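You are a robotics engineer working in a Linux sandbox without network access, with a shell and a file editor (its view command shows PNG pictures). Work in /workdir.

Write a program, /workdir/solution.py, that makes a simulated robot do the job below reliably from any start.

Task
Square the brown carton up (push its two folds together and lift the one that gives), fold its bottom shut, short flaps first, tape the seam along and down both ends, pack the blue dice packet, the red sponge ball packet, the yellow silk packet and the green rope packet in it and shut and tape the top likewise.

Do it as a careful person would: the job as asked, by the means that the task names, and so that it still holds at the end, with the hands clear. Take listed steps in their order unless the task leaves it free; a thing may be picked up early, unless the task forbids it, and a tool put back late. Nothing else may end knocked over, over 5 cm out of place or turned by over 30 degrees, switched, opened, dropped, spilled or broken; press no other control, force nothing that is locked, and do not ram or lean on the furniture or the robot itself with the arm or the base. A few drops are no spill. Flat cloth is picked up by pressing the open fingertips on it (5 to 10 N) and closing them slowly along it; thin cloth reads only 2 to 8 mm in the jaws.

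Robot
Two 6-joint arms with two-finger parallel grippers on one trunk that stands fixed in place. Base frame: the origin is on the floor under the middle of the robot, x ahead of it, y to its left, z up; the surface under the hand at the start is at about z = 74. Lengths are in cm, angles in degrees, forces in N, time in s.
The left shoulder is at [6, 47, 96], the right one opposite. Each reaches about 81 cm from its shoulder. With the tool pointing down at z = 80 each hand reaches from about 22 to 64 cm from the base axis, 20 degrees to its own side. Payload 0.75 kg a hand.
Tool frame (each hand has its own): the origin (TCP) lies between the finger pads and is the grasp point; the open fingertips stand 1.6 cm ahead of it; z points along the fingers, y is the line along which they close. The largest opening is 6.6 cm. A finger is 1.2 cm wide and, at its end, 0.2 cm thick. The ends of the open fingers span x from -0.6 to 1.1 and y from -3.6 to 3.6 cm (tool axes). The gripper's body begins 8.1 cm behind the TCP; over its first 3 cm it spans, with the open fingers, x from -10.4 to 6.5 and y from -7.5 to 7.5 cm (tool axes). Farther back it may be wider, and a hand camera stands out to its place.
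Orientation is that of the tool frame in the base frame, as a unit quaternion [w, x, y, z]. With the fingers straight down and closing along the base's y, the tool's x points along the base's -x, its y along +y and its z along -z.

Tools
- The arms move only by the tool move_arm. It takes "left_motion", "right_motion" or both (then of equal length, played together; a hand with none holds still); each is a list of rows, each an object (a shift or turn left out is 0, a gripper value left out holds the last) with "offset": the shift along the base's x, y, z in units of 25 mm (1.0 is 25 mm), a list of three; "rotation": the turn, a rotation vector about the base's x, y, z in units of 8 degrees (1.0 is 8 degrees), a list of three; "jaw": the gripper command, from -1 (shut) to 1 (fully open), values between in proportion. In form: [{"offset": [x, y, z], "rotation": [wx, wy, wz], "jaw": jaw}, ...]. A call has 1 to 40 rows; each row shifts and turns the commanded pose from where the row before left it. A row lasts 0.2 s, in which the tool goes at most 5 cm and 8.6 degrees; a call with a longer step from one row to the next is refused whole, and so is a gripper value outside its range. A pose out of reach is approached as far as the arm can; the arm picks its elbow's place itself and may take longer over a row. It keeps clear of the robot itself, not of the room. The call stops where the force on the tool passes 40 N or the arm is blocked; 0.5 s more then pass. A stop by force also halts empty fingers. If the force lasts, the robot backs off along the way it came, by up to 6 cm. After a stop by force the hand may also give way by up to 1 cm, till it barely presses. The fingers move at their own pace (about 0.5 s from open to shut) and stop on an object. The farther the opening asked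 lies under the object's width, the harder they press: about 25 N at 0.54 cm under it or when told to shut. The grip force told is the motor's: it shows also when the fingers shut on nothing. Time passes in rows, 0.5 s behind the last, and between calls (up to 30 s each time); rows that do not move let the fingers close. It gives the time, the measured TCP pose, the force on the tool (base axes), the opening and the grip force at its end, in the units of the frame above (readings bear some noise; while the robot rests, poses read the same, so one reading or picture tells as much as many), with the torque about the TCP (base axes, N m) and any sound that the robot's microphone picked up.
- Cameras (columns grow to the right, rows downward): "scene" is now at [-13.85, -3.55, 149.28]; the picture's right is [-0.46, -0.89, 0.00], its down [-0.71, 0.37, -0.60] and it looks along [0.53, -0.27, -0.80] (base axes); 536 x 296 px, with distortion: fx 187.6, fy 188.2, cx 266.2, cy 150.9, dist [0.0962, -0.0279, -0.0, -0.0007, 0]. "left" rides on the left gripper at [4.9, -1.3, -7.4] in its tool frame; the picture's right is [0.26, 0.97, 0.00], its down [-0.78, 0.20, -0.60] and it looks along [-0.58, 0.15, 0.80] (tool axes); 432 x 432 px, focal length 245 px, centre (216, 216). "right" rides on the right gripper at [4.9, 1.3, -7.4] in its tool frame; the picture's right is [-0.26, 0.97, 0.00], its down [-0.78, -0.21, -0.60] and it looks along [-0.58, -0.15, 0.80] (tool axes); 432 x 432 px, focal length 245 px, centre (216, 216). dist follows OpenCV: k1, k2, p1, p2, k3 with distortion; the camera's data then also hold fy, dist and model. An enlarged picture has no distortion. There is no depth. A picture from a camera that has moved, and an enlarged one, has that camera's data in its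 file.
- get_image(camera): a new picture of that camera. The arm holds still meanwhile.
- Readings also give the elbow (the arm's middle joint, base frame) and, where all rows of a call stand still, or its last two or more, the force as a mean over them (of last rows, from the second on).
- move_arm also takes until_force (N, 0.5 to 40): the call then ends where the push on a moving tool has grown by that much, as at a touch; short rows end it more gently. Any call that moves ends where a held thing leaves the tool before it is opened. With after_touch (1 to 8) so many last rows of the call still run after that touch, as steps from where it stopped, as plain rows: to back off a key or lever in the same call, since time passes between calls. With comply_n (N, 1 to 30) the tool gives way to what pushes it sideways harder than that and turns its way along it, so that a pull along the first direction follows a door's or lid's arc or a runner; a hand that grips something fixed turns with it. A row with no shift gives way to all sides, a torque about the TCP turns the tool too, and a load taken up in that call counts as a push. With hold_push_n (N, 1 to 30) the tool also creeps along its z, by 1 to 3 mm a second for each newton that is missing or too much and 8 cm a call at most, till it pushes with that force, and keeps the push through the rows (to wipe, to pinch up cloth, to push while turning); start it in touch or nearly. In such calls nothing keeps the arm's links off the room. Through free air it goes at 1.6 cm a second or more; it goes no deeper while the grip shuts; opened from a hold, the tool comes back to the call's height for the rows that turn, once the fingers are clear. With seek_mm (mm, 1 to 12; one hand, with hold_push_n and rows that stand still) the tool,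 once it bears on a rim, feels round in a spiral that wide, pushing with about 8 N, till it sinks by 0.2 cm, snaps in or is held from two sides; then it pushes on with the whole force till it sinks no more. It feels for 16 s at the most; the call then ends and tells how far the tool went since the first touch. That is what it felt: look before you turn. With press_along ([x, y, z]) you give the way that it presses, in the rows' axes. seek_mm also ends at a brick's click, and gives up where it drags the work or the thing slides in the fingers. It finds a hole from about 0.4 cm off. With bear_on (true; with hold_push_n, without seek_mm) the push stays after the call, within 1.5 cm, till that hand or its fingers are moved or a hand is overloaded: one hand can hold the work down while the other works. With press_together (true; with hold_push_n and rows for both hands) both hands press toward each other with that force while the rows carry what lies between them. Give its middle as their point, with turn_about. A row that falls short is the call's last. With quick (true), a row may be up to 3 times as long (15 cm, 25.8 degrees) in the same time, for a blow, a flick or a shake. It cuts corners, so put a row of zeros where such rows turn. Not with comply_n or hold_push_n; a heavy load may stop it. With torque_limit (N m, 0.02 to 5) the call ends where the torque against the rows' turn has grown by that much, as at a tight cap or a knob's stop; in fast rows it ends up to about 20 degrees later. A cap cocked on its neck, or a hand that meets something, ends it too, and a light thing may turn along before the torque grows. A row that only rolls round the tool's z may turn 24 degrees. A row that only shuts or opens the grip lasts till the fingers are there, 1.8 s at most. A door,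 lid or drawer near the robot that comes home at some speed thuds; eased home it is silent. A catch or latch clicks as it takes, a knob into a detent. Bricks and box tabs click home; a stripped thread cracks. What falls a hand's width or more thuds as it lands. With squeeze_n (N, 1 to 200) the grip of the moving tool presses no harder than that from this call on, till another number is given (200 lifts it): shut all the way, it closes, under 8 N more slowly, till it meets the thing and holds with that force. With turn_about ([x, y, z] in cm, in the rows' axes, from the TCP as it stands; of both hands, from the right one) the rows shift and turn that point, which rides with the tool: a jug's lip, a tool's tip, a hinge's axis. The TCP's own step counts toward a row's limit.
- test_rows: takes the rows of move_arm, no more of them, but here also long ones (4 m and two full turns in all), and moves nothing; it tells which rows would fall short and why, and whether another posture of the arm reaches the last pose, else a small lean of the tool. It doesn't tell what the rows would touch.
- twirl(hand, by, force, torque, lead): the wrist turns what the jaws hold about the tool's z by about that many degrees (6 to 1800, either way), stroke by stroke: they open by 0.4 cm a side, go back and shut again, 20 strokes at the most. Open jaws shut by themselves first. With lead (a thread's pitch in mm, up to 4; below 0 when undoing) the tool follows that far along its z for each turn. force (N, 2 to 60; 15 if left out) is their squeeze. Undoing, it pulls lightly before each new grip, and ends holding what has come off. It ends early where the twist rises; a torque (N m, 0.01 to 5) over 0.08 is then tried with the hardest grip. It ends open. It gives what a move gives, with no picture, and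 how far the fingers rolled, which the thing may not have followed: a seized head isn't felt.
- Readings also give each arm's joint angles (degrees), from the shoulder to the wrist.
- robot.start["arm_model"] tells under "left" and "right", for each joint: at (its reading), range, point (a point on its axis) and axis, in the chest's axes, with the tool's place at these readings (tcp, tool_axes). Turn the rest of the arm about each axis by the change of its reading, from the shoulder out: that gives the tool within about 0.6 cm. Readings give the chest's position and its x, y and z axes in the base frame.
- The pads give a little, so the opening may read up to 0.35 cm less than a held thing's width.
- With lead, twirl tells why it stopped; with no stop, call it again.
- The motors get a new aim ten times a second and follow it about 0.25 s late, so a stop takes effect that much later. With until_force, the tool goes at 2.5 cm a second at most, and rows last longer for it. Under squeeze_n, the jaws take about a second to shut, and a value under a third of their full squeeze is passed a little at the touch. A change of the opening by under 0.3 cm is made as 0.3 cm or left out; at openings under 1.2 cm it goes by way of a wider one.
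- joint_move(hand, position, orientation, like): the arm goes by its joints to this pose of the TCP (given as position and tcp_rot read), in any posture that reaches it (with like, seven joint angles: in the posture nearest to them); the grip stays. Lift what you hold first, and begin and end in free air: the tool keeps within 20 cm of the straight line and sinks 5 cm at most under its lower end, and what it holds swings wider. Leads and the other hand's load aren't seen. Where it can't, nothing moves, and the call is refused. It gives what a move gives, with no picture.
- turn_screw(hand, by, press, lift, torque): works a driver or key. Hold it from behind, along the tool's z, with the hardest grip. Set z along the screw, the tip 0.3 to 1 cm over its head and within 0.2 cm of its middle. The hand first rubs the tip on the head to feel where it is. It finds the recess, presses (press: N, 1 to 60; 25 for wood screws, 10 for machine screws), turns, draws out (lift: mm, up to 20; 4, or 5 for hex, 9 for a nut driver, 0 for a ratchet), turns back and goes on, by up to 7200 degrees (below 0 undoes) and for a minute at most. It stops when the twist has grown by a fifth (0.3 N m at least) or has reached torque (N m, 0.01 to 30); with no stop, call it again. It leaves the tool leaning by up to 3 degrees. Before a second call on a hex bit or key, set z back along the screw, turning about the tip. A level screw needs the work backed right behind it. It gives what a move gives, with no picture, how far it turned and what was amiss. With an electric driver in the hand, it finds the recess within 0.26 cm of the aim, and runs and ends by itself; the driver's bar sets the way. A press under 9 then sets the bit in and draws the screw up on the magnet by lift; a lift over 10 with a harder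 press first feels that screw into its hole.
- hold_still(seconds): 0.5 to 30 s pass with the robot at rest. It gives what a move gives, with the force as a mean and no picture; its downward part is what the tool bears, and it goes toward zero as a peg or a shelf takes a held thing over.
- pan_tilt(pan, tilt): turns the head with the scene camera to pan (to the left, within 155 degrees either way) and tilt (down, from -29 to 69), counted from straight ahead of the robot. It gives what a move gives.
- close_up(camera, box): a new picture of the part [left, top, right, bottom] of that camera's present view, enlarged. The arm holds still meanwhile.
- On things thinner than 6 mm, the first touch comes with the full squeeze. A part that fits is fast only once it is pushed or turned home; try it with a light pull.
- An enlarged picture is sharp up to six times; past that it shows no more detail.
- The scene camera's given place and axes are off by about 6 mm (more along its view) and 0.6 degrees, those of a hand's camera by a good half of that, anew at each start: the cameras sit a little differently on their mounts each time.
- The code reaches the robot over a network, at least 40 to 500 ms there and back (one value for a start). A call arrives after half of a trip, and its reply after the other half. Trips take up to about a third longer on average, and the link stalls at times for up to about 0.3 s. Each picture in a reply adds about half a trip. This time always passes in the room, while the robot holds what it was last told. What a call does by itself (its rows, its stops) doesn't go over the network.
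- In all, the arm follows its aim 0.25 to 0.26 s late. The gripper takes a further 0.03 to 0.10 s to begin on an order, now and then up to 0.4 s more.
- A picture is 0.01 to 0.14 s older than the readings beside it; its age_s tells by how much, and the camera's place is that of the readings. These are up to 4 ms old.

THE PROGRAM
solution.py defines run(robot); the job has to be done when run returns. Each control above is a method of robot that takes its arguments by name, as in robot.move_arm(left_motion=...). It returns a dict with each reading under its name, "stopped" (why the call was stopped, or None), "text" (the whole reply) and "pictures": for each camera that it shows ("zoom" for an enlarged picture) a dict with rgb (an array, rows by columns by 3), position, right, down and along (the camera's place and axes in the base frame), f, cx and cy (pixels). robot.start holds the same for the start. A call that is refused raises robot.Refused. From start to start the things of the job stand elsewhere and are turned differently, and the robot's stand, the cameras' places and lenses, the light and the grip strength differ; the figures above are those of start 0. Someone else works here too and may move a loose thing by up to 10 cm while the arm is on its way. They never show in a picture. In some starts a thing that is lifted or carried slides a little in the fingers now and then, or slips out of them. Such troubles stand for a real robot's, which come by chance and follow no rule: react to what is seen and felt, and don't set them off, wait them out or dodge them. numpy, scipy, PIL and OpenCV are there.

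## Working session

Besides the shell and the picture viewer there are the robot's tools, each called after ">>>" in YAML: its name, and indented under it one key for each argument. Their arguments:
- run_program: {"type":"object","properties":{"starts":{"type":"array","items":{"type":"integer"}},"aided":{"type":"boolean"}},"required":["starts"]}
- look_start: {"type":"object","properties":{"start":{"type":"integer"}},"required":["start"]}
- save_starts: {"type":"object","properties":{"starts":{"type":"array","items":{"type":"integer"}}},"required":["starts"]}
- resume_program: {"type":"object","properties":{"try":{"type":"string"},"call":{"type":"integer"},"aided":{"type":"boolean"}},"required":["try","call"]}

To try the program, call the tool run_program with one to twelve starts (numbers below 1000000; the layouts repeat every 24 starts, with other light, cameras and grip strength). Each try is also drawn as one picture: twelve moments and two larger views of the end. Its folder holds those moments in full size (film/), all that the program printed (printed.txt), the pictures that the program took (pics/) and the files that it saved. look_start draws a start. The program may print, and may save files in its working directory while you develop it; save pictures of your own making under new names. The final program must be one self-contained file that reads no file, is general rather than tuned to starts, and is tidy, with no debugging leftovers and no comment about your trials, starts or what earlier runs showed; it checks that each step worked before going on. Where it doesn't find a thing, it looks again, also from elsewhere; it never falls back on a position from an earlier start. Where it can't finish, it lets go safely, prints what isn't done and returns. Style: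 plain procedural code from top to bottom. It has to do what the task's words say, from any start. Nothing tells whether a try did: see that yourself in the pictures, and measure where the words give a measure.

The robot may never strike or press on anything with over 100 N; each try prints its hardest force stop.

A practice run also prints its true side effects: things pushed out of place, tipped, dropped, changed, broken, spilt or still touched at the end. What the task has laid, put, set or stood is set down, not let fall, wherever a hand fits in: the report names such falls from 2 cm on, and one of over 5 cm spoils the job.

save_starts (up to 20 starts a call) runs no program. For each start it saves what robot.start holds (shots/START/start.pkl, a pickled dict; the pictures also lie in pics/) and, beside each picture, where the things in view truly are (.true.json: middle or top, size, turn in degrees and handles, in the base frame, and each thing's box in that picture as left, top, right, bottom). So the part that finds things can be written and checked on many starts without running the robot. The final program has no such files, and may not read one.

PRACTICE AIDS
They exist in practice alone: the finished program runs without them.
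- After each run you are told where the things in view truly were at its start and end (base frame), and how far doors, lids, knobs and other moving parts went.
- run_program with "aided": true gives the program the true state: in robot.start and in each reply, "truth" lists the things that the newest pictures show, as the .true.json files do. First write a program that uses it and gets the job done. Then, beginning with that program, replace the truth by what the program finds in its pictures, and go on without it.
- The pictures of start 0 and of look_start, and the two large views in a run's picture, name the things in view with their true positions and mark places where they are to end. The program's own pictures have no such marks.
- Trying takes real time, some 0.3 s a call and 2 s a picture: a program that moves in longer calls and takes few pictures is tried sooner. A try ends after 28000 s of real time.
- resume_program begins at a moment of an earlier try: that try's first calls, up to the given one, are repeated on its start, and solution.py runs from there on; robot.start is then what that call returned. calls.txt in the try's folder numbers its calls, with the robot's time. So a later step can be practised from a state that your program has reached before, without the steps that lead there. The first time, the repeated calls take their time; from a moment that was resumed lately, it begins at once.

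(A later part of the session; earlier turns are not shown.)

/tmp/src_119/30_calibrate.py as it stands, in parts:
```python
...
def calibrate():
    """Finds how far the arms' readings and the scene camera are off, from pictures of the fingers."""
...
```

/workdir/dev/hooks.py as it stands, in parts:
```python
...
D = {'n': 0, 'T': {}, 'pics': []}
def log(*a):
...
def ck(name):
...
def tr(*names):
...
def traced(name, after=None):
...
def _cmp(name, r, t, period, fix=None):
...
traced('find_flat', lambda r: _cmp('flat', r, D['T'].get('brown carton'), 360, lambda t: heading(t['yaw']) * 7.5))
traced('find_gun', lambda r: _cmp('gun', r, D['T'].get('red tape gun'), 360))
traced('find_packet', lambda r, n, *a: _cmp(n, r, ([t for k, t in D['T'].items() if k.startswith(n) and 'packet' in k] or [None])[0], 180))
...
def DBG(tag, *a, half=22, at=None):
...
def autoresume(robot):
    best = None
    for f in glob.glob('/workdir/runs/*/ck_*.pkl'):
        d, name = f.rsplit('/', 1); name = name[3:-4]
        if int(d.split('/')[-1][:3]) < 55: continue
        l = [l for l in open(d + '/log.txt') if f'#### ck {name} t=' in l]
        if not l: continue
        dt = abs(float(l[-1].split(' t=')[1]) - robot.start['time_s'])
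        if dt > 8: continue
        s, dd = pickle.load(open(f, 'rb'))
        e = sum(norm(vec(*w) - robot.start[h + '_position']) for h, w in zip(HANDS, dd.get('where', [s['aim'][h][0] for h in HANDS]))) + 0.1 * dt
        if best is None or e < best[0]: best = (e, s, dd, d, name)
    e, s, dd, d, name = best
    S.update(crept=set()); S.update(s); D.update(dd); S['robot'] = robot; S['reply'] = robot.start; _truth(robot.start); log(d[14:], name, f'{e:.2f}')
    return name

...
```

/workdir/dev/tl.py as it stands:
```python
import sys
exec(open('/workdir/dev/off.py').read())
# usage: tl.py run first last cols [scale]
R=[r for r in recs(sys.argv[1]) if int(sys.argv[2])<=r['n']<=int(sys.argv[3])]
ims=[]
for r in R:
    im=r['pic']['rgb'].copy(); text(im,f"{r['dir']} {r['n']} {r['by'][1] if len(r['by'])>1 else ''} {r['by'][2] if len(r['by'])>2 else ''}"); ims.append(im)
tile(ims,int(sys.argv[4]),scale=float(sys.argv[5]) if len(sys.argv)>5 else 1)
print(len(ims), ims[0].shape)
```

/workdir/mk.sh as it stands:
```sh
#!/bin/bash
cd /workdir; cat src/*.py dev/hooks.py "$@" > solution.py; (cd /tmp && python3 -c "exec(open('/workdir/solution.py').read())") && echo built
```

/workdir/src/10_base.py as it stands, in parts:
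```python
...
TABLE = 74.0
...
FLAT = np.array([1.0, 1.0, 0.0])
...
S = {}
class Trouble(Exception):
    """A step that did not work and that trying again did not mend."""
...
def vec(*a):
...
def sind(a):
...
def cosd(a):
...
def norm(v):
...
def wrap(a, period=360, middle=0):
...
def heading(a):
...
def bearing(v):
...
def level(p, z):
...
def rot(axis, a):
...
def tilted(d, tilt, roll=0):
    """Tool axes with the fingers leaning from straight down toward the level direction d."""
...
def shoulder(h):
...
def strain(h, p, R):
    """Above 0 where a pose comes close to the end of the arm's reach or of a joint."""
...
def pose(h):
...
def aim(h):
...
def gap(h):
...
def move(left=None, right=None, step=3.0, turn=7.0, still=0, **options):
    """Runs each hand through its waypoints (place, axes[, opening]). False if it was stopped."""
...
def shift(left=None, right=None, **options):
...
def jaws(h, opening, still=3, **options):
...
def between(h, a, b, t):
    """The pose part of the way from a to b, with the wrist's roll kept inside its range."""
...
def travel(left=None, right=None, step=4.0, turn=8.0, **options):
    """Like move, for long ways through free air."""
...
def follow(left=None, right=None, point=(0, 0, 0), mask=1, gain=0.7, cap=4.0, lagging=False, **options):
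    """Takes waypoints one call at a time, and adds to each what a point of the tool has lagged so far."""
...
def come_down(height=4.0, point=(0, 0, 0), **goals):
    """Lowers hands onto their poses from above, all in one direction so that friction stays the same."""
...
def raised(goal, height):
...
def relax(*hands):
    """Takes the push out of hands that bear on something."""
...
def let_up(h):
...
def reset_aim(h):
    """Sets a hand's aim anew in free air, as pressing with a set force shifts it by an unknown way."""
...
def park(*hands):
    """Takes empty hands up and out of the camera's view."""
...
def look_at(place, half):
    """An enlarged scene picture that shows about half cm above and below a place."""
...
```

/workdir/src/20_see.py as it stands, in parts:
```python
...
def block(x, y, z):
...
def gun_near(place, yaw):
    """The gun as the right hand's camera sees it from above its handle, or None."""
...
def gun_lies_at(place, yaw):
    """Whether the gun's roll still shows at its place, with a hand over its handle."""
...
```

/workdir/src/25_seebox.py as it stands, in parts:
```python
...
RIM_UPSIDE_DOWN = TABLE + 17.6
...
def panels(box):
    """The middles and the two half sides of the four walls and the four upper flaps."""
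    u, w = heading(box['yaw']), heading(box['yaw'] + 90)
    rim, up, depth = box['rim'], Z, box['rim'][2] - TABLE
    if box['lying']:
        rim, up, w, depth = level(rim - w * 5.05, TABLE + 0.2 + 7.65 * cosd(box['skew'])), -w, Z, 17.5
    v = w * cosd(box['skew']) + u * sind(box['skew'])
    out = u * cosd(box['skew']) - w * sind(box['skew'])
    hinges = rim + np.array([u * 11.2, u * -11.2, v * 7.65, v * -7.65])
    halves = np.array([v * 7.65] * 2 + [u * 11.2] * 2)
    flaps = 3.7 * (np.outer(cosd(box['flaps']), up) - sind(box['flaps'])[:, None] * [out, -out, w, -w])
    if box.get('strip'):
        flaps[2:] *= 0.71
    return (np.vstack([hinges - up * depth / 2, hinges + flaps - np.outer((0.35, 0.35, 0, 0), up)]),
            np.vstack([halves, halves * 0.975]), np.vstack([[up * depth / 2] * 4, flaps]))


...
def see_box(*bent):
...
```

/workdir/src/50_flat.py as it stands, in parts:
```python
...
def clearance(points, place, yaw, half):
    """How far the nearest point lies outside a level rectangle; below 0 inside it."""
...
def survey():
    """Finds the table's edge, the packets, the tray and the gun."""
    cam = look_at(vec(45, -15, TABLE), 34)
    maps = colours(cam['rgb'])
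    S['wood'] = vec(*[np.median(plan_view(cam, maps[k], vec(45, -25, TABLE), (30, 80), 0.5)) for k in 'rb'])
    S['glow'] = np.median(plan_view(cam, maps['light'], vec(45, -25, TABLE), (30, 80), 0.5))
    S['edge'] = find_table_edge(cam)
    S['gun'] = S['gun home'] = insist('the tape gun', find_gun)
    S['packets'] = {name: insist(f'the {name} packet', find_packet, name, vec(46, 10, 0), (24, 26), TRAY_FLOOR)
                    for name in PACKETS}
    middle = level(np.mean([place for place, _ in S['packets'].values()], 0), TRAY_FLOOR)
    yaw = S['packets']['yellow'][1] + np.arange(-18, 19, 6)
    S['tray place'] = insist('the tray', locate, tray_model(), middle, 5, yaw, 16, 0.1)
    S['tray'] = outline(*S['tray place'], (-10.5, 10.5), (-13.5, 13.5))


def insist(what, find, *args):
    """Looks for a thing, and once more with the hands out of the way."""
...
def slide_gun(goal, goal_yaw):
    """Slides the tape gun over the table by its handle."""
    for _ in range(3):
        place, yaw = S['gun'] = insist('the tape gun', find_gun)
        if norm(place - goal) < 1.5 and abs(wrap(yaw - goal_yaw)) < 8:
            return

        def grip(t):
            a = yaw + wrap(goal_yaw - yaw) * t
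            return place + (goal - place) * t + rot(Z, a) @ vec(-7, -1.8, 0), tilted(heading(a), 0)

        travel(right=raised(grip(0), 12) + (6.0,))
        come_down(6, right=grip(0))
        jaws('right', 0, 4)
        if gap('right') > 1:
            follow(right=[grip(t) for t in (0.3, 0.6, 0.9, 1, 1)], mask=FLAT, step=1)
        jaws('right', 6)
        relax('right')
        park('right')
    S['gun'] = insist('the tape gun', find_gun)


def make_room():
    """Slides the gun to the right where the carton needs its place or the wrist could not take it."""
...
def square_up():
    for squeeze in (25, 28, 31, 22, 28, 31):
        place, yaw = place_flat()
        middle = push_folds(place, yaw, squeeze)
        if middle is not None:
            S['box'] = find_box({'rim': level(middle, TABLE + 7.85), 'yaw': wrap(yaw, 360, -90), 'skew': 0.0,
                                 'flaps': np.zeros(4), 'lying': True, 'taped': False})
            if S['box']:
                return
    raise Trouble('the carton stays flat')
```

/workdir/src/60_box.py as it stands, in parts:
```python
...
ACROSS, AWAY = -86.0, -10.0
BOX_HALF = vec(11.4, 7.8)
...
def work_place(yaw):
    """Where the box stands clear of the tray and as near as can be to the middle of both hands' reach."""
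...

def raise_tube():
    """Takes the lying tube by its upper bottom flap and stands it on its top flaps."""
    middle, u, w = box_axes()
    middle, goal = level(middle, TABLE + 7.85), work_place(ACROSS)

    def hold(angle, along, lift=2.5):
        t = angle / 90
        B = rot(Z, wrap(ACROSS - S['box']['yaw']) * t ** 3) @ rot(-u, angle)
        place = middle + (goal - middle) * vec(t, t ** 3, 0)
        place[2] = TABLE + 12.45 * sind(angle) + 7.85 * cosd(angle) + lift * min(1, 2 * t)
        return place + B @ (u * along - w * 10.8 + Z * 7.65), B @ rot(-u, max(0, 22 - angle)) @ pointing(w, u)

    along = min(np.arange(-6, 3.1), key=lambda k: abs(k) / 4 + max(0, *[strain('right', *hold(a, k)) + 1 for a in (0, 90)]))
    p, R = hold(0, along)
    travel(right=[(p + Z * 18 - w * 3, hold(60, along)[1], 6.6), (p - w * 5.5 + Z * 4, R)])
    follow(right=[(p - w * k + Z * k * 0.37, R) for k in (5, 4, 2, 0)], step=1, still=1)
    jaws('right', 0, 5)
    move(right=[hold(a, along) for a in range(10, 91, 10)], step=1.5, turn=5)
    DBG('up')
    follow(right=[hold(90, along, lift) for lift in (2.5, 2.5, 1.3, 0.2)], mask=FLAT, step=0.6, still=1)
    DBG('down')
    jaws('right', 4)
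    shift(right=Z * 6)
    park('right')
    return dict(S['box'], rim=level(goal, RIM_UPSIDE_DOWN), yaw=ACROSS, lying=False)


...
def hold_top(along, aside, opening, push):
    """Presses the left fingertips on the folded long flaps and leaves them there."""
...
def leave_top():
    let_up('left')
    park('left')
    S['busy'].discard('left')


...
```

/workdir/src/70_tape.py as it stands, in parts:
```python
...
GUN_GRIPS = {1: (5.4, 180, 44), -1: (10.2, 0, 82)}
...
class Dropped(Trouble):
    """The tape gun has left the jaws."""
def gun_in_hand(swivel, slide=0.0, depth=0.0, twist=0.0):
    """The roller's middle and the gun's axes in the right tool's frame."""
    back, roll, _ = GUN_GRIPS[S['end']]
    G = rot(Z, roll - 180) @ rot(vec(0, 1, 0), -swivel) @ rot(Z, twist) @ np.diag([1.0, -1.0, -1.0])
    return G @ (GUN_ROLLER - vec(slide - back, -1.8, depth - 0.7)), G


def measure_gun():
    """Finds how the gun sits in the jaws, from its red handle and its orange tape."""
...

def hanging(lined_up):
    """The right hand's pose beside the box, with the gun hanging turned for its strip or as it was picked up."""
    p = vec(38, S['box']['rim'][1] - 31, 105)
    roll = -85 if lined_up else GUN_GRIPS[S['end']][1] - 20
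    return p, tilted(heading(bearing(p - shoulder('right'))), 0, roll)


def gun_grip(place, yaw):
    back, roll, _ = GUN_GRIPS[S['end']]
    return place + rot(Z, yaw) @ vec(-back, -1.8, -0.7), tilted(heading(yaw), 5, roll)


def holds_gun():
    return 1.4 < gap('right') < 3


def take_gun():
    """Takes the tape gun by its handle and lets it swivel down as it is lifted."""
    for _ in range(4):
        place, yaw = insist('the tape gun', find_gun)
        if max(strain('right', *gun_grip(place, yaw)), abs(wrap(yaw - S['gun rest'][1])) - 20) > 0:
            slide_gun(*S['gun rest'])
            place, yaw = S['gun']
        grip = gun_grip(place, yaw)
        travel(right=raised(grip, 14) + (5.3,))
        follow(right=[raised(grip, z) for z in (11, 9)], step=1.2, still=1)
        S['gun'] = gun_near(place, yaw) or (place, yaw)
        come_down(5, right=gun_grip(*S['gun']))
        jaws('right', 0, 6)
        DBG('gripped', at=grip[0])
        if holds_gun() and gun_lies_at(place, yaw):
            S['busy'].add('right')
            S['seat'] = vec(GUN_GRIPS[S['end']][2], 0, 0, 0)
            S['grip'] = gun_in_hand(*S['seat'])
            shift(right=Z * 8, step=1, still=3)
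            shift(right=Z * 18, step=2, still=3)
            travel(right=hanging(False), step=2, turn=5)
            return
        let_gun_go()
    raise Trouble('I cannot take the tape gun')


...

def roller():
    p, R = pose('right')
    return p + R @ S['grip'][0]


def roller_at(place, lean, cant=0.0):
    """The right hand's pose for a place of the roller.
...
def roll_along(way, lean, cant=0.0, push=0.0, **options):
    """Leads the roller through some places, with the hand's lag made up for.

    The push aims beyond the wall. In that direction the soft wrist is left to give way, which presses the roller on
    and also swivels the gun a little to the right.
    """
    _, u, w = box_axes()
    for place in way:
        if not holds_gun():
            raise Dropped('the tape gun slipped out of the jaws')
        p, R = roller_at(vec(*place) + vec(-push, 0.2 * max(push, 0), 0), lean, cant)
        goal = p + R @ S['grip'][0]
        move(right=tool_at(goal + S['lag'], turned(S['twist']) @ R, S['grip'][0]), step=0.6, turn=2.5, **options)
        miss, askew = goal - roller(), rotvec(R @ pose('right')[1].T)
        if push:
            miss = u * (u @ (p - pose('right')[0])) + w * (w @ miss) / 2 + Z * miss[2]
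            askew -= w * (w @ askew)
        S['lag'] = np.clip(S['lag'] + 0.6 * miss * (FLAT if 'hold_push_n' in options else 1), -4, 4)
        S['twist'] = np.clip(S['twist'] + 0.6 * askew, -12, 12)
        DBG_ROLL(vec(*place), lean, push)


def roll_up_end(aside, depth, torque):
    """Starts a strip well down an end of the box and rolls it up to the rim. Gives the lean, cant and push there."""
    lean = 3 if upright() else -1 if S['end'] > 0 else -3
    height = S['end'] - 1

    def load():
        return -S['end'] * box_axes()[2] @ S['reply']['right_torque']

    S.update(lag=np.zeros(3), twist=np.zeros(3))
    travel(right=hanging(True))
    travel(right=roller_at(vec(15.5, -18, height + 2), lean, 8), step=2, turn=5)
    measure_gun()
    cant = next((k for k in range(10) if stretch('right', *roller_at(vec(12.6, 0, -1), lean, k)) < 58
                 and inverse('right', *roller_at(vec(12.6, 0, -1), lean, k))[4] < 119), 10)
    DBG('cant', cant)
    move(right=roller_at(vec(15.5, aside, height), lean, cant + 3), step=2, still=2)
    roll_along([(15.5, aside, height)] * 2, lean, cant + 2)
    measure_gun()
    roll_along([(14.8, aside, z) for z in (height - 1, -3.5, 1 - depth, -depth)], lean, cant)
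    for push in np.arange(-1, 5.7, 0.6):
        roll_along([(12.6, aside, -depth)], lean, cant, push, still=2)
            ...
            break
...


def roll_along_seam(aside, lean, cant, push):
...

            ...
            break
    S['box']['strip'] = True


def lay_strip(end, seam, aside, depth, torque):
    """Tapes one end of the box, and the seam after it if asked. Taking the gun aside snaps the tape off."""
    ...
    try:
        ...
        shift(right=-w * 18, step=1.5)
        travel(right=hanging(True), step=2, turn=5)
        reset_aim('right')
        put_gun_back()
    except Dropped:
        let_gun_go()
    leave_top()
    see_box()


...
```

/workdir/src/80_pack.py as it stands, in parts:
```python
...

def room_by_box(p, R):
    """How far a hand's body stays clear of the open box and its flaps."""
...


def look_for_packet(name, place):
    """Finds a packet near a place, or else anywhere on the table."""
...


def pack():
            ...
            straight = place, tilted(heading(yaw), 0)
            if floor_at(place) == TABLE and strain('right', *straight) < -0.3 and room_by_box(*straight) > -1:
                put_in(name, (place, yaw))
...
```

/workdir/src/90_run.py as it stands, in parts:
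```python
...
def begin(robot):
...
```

```bash
cd /workdir; python3 - <<'E'
s=open('src/70_tape.py').read()
def rep(a,b,c=1):
    global s
    assert s.count(a)>=1,a
    s=s.replace(a,b)
rep("    back, roll, _ = GUN_GRIPS[S['end']]\n    G =","    back, roll, _ = S['hold']\n    G =")
old=s[s.index('def hanging'):s.index('def roller():')]
rep(old,'''def hanging(lined_up):
    """The right hand's pose beside the box, with the gun hanging turned for its strip or as it is laid down."""
    back, roll, _ = S['hold']
    p = vec(40, S['box']['rim'][1] - 32, 105 if back > 8 else 99)
    return p, tilted(heading(bearing(p - shoulder('right'))), 0, -85 if lined_up else roll - 20)


def gun_grip(place, yaw):
    back, roll, _ = S['hold']
    return place + rot(Z, yaw) @ vec(-back, -1.8, -0.7), tilted(heading(yaw), 5, roll)


def holds_gun():
    return 1.4 < gap('right') < 3.3


def mind_gun():
    if not holds_gun():
        raise Dropped('the tape gun slipped out of the jaws')


def carry_gun(goal, step=2, turn=5):
    mind_gun()
    travel(right=goal, step=step, turn=turn)
    mind_gun()


def lift_gun():
    """Lets the gun swivel down in the jaws as it is lifted."""
    S['busy'].add('right')
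    S['seat'] = vec(S['hold'][2], 0, 0, 0)
    S['grip'] = gun_in_hand(*S['seat'])
    shift(right=Z * 8, step=1, still=3)
    shift(right=Z * (hanging(False)[0] - aim('right')[0])[2], step=2, still=3)
    carry_gun(hanging(False))


def let_gun_go():
    jaws('right', 5.6)
    relax('right')
    shift(right=Z * 12, step=2)
    park('right')
    S['busy'].discard('right')


def put_gun_back():
    """Sets the gun's head down first and draws the handle down after it."""
    place, yaw = S['gun rest']
    p, R = gun_grip(place, yaw)
    length = S['hold'][0] + 15.35 - S['seat'][1]
    way = [(p + heading(yaw) * length * max(0, 1 - 1.25 * cosd(a)) + Z * (length * sind(a) + 2.2 * cosd(a) - 1.7), R)
           for a in np.linspace(min(90, S['seat'][0] + 10), 9, 8)]
    carry_gun(hanging(False), 4, 8)
    carry_gun(raised(way[0], 2))
    move(right=way + [(p + Z * 1.5, R)], step=1, still=2)
    mind_gun()
    move(right=(p, R), step=0.3, until_force=12)
    DBG('laid', at=p)
    let_gun_go()


def pick_gun_up(place, yaw, face):
    """Takes a fallen gun by the end of its handle, so that it hangs straight and can be laid down either way up."""
    def grip(roll, lean, tilt):
        return (place + rot(Z, yaw) @ vec(-10.2, -1.8 * face, -0.7),
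                rot(heading(yaw), lean) @ tilted(heading(yaw), tilt, roll))

    def cost(option):
        faults = [strain('right', *grip(*option)), 1 - room_by_box(*grip(*option), BOX_HALF, 0.5)]
        return np.maximum(faults, 0).sum() + 0.02 * abs(option[1]) + 0.01 * abs(option[2])

    option = min(((roll, lean, tilt) for roll in (0, 180) for lean in range(-32, 33, 8) for tilt in range(-20, 21, 10)), key=cost)
    DBG('fallen', option)
    p, R = grip(*option)
    travel(right=[(level(p - R[:, 2] * 18, 102), R, 5.3), (p - R[:, 2] * 12, R)])
    follow(right=[(p - R[:, 2] * k, R) for k in (9, 6, 3, 1, 0)], gain=0.8, step=1.2, still=1)
    jaws('right', 0, 6)
    DBG('gripped', at=p)
    mind_gun()
    S['hold'] = 10.2, (option[0] + 90 - 90 * face) % 360, 90
    shift(right=Z * 1.5 - R[:, 2] * FLAT * 8, step=1)
    lift_gun()


def tidy_gun():
    """Sees to it that the gun lies hub up at its resting place."""
    for _ in range(6):
        place, yaw, face = insist('the tape gun', find_gun)
        if face > 0 and norm(place - S['gun rest'][0]) < 5 and abs(wrap(yaw - S['gun rest'][1])) < 18:
            return place, yaw
        try:
            pick_gun_up(place, yaw, face)
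            put_gun_back()
        except Dropped:
            let_gun_go()
    raise Trouble('I cannot lay the fallen tape gun back')


def take_gun():
    for _ in range(4):
        place, yaw = tidy_gun()
        S['hold'] = GUN_GRIPS[S['end']]
        grip = gun_grip(place, yaw)
        travel(right=raised(grip, 14) + (5.3,))
        follow(right=[raised(grip, z) for z in (11, 9)], step=1.2, still=1)
        come_down(5, right=gun_grip(*gun_near(place, yaw) or (place, yaw)))
        jaws('right', 0, 6)
        DBG('gripped', at=grip[0])
        if holds_gun() and gun_lies_at(place, yaw):
            return lift_gun()
        let_gun_go()
    raise Trouble('I cannot take the tape gun')


''')
rep('''        if not holds_gun():
            raise Dropped('the tape gun slipped out of the jaws')
        p, R = roller_at(vec''','''        mind_gun()
        p, R = roller_at(vec''')
rep('''    travel(right=hanging(True))
    travel(right=roller_at(vec(15.5, -18, height + 2), lean, 8), step=2, turn=5)
''','''    carry_gun(hanging(True), 4, 8)
    carry_gun(roller_at(vec(15.5, -18, height + 2), lean, 8))
''')
rep('''    let_up('left')
    hold_top(0, 5.5, 0, 10)
''','''    S['box']['strip'] = True
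    let_up('left')
    hold_top(0, 5.5, 0, 10)
''')
rep('''            break
    S['box']['strip'] = True
''','''            break
''')
rep('''    take_gun()
    try:
''','''    try:
        take_gun()
''')
rep('''        travel(right=hanging(True), step=2, turn=5)
        reset_aim('right')
        put_gun_back()
    except Dropped:
        let_gun_go()
    leave_top()
    see_box()
''','''        carry_gun(hanging(True))
        reset_aim('right')
        put_gun_back()
    except Dropped:
        let_gun_go()
        tidy_gun()
    if S['box']['strip']:
        leave_top()
        see_box()
''')
open('src/70_tape.py','w').write(s)

s=open('src/80_pack.py').read()
old=s[s.index('def room_by_box'):s.index('def look_for_packet')]
rep(old,'')
rep("room_by_box(*straight) > -1","room_by_box(*straight, (11.5, 12), 8.5) > -1")
open('src/80_pack.py','w').write(s)

s=open('src/60_box.py').read()
rep('''def raise_tube():''','''def room_by_box(p, R, half, flaps):
    """How far a hand stays clear of the box, with flaps that stand so high."""
    body = p + block((-10.4, -2, 6.5), (-7.5, 0, 7.5), (-8.1, -11)) @ R.T
    low = np.vstack([body[body[:, 2] < S['box']['rim'][2] + flaps], p + block((0,), (-5, 5), (-4,)) @ R.T])
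    return clearance(low, S['box']['rim'], S['box']['yaw'], half)


def raise_tube():''')
open('src/60_box.py','w').write(s)

s=open('src/50_flat.py').read()
rep("S['gun'] = S['gun home'] = insist('the tape gun', find_gun)","S['gun'] = S['gun home'] = insist('the tape gun', find_gun)[:2]")
rep("place, yaw = S['gun'] = insist('the tape gun', find_gun)\n","place, yaw = S['gun'] = insist('the tape gun', find_gun)[:2]\n")
rep("    S['gun'] = insist('the tape gun', find_gun)\n","    S['gun'] = insist('the tape gun', find_gun)[:2]\n")
rep("'lying': True, 'taped': False})","'lying': True, 'strip': False, 'taped': False})")
open('src/50_flat.py','w').write(s)
s=open('src/25_seebox.py').read()
rep("if box.get('strip'):","if box['strip']:")
open('src/25_seebox.py','w').write(s)

s=open('dev/hooks.py').read()
rep("S.update(crept=set()); S.update(s); D.update(dd);","S.update(crept=set()); S.update(s); S.get('box', {}).setdefault('strip', False); D.update(dd);")
rep("traced('find_gun', lambda r: _cmp('gun', r, D['T'].get('red tape gun'), 360))","traced('find_gun', lambda r: _cmp('gun' if not r or r[2] > 0 else 'gun !! DOWN', r, D['T'].get('red tape gun'), 360))")
open('dev/hooks.py','w').write(s)
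E
cat > dev/x1.py <<'E'
def run(robot):
    autoresume(robot); D['stage']='tape'
    rng=np.random.default_rng(1)
    try:
        for k,(end,where) in enumerate([(1,'F'),(-1,'F'),(1,'T'),(-1,'T'),(1,'mid'),(-1,'mid'),(1,'side'),(-1,'side')]):
            S['end']=end
            try:
                take_gun()
                if where=='T' or where=='side': carry_gun(hanging(True),4,8)
                if where=='mid': carry_gun(between('right',hanging(False),hanging(True),0.5),4,8)
                if where=='side': carry_gun(roller_at(vec(15.5, -18, end+1), -2, 8))
                log('drop',end,where,pose('right')[0]); jaws('right',3.5,6)
            except Dropped: log('REAL DROP')
            let_gun_go(); look_at(vec(45,-44,77),30); tr('tape gun'); ck(f'drop{k}')
            tidy_gun()
    except Trouble as e: log('TROUBLE',e)
E
./mk.sh dev/x1.py
```

```text
built
```

>>> resume_program:
  try: "125_start1"
  call: 262
  aided: true

```text
start 1: the program ran to its end; ended at 566 s after 30 calls; force stops 0; side effects: post carton front bottom is still touched; post gun is still touched; post carton back bottom is still touched; picture: runs/132_start1/film.png
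truly, at the start (base frame, cm): brown carton middle [43.5, -13.8, 74.2], turned -91.0 degrees; blue dice packet middle [52.5, 6.3, 76.0], turned 4.0 degrees; brown carton inside top [39.0, -13.7, 81.8], turned -91.0 degrees; red sponge ball packet middle [46.9, 12.8, 76.5], turned -1.0 degrees; yellow silk packet middle [51.9, 19.4, 75.8], turned 3.0 degrees; green rope packet middle [47.8, 25.6, 76.3], turned -2.0 degrees; brown carton front bottom flap middle [34.6, -13.6, 74.2], turned to 0.0 degrees (shut 90.0, open 0.0); brown carton left bottom flap middle [35.1, -10.1, 74.8], turned to 0.0 degrees (shut 90.0, open 0.0); brown carton left wall middle [43.6, -10.3, 74.8], turned to 2.0 degrees (shut 90.0, open 0.0); brown carton back bottom flap middle [34.4, -28.6, 75.1], turned to 0.0 degrees (shut 90.0, open 0.0); brown carton back wall middle [43.3, -28.8, 75.1], turned to 178.0 degrees (shut 90.0, open 0.0); brown carton front top flap middle [52.4, -13.9, 74.2], turned to 0.0 degrees (shut 90.0, open 0.0); brown carton left top flap middle [52.1, -10.4, 74.8], turned to 0.0 degrees (shut 90.0, open 0.0); brown carton back top flap middle [52.2, -28.9, 75.1], turned to 0.0 degrees (shut 90.0, open 0.0); stock tray middle [49.9, 15.8, 74.6], turned 1.0 degrees; red tape gun middle [54.1, -47.1, 76.9], turned 3.0 degrees
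truly, at the end (base frame, cm): brown carton middle [41.4, -23.8, 86.6], turned -6.0 degrees; blue dice packet middle [52.5, 6.3, 76.0], turned 4.0 degrees; brown carton inside top [42.2, -16.1, 91.1], turned -6.0 degrees; red sponge ball packet middle [46.9, 12.8, 76.5], turned -1.0 degrees; yellow silk packet middle [51.9, 19.4, 75.8], turned 3.0 degrees; green rope packet middle [47.8, 25.6, 76.3], turned -2.0 degrees; brown carton left bottom flap middle [35.0, -15.4, 90.9], turned to 96.4 degrees (shut 90.0, open 0.0); brown carton front bottom flap middle [41.8, -20.0, 91.6], turned to 90.7 degrees (shut 90.0, open 0.0); brown carton back bottom flap middle [42.8, -12.3, 91.8], turned to 88.8 degrees (shut 90.0, open 0.0); brown carton left wall middle [31.2, -14.9, 86.6], turned to 89.4 degrees (shut 90.0, open 0.0); brown carton right bottom flap middle [49.6, -16.9, 91.0], turned to 95.1 degrees (shut 90.0, open 0.0); brown carton back wall middle [43.2, -8.5, 86.6], turned to 90.6 degrees (shut 90.0, open 0.0); brown carton left top flap middle [31.2, -14.9, 78.1], turned to 0.0 degrees (shut 90.0, open 0.0); brown carton right wall middle [53.4, -17.4, 86.6], turned to 89.4 degrees (shut 90.0, open 0.0); brown carton front top flap middle [41.4, -23.9, 77.8], turned to -2.1 degrees (shut 90.0, open 0.0); brown carton right top flap middle [53.4, -17.4, 78.1], turned to -0.0 degrees (shut 90.0, open 0.0)
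truly, parts that move: brown carton front bottom flap turns from 90 (shut) to 0 (open) degrees: 0 at the start, -2.8 to 90.7 on the way, 90.7 at the end; brown carton left bottom flap turns from 90 (shut) to 0 (open) degrees: 0 at the start, 0 to 171.7 on the way, 96.4 at the end; brown carton left wall turns from 90 (shut) to 0 (open) degrees: 2 at the start, 2 to 135 on the way, 89.4 at the end; brown carton back bottom flap turns from 90 (shut) to 0 (open) degrees: 0 at the start, -3.3 to 90.6 on the way, 88.8 at the end; brown carton back wall turns from 90 (shut) to 0 (open) degrees: 178 at the start, 45 to 178 on the way, 90.6 at the end; brown carton front top flap turns from 90 (shut) to 0 (open) degrees: 0 at the start, -10 to 4.1 on the way, -2.1 at the end; brown carton left top flap turns from 90 (shut) to 0 (open) degrees: 0 at the start, 0 to 0 on the way, 0 at the end; brown carton back top flap turns from 90 (shut) to 0 (open) degrees: 0 at the start, -0.6 to 14.7 on the way, 6.6 at the end
```

```bash
cd /workdir; cut -c1-200 runs/132_start1/log.txt; python3 dev/tl.py '132*' 275 300 2 1.0
```

```text
[262] 125_start1 tape 0.40
[264] gun [ 54.2 -49.7  76.9] 17 err [0.  0.2] -1
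[268]      score 0.61
[268] gun near [ 54.2 -48.9  76.9] 18 err [0. 1.] 0
[277] drop 1 F [ 40.3 -47.9  98.8]
[283]      T red tape gun [23.4, -42.0, 76.3] yaw=97.0 tilt=110
[283] #### ck drop0 t=558.2
[287] gun NOT FOUND
[292] gun NOT FOUND
[292] TROUBLE I cannot find the tape gun
9 (294, 536, 3)
```

View /workdir/view/a.png

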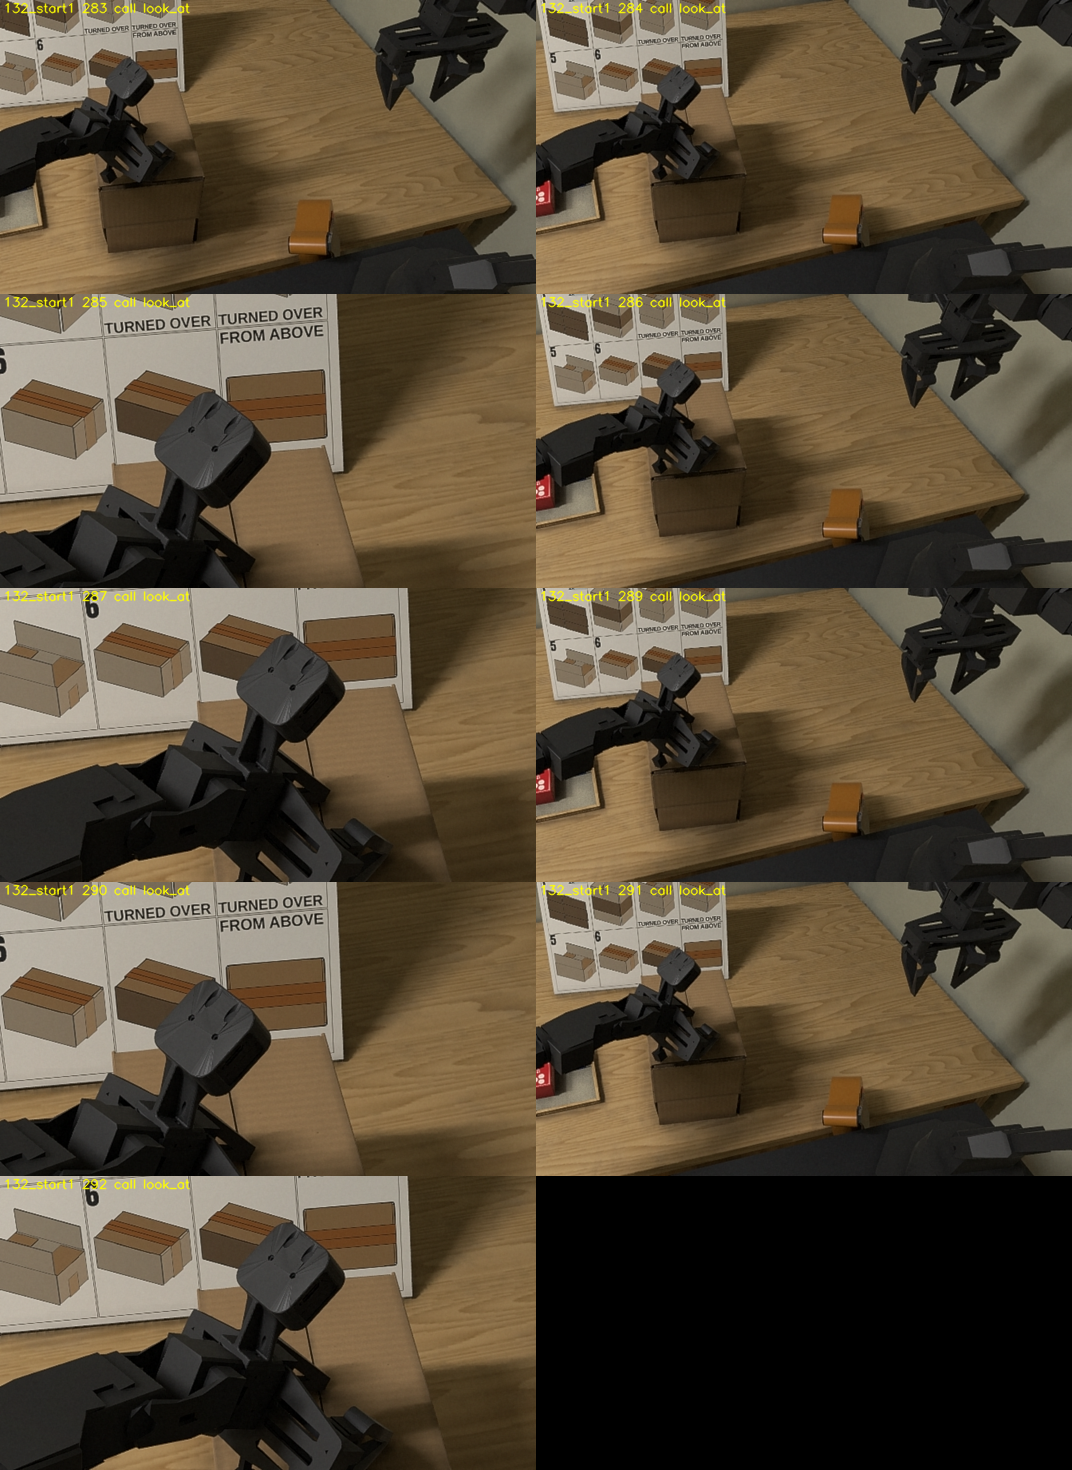

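```bash
cd /workdir; python3 - <<'E'
s=open('src/70_tape.py').read()
old=s[s.index('def hanging'):s.index('def gun_grip')]
s=s.replace(old,'''def hanging(lined_up):
    """The right hand's pose with the gun hanging low over the table, turned for its strip or as it is laid down."""
    back, roll, swivel = S['hold']
    p = vec(49, S['box']['rim'][1] - 37, TABLE + 2.5 + (back + 15.35) * sind(swivel) + 3 * cosd(swivel))
    return p, tilted(heading(bearing(p - shoulder('right'))), 0, -85 if lined_up else roll - 20)


''')
open('src/70_tape.py','w').write(s)
E
cat > dev/x1.py <<'E'
def run(robot):
    begin(robot); calibrate(); survey(); make_room(); D['stage']='tape'
    S['box']=dict(rim=level(work_place(AWAY),RIM_UPSIDE_DOWN),yaw=AWAY,skew=0.,flaps=np.ones(4)*90,lying=False,strip=False,taped=False); ck('tape')
    rng=np.random.default_rng(int(abs(robot.start['left_position'][0])*100))
    try:
        for k in range(8):
            S['end']=end=(1,-1)[k%2]
            try:
                take_gun(); ph='a'
                if k>=4:
                    t=rng.random(); carry_gun(between('right',hanging(False),hanging(True),t),4,8)
                    log('drop',end,f'{t:.2f}',pose('right')[0]); jaws('right',4.5,6); raise Dropped()
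                carry_gun(hanging(True),4,8); ph='b'
                carry_gun(roller_at(vec(15.5, -18, end+1), -2, 8)); ph='c'
                measure_gun()
                carry_gun(roller_at(vec(15.5, -4, end-1), -2, 8)); ph='d'
                carry_gun(roller_at(vec(15.5, -18, end+1), -2, 8)); ph='e'
                measure_gun()
                carry_gun(hanging(True)); ph='f'
                put_gun_back()
            except Dropped:
                if k<4: log('!! REAL DROP',end,ph)
                let_gun_go(); look_at(vec(45,-44,77),30); tr('tape gun'); ck(f'drop{k}')
        tidy_gun()
    except Trouble as e: log('TROUBLE',e)
E
./mk.sh dev/x1.py
```

```text
built
```

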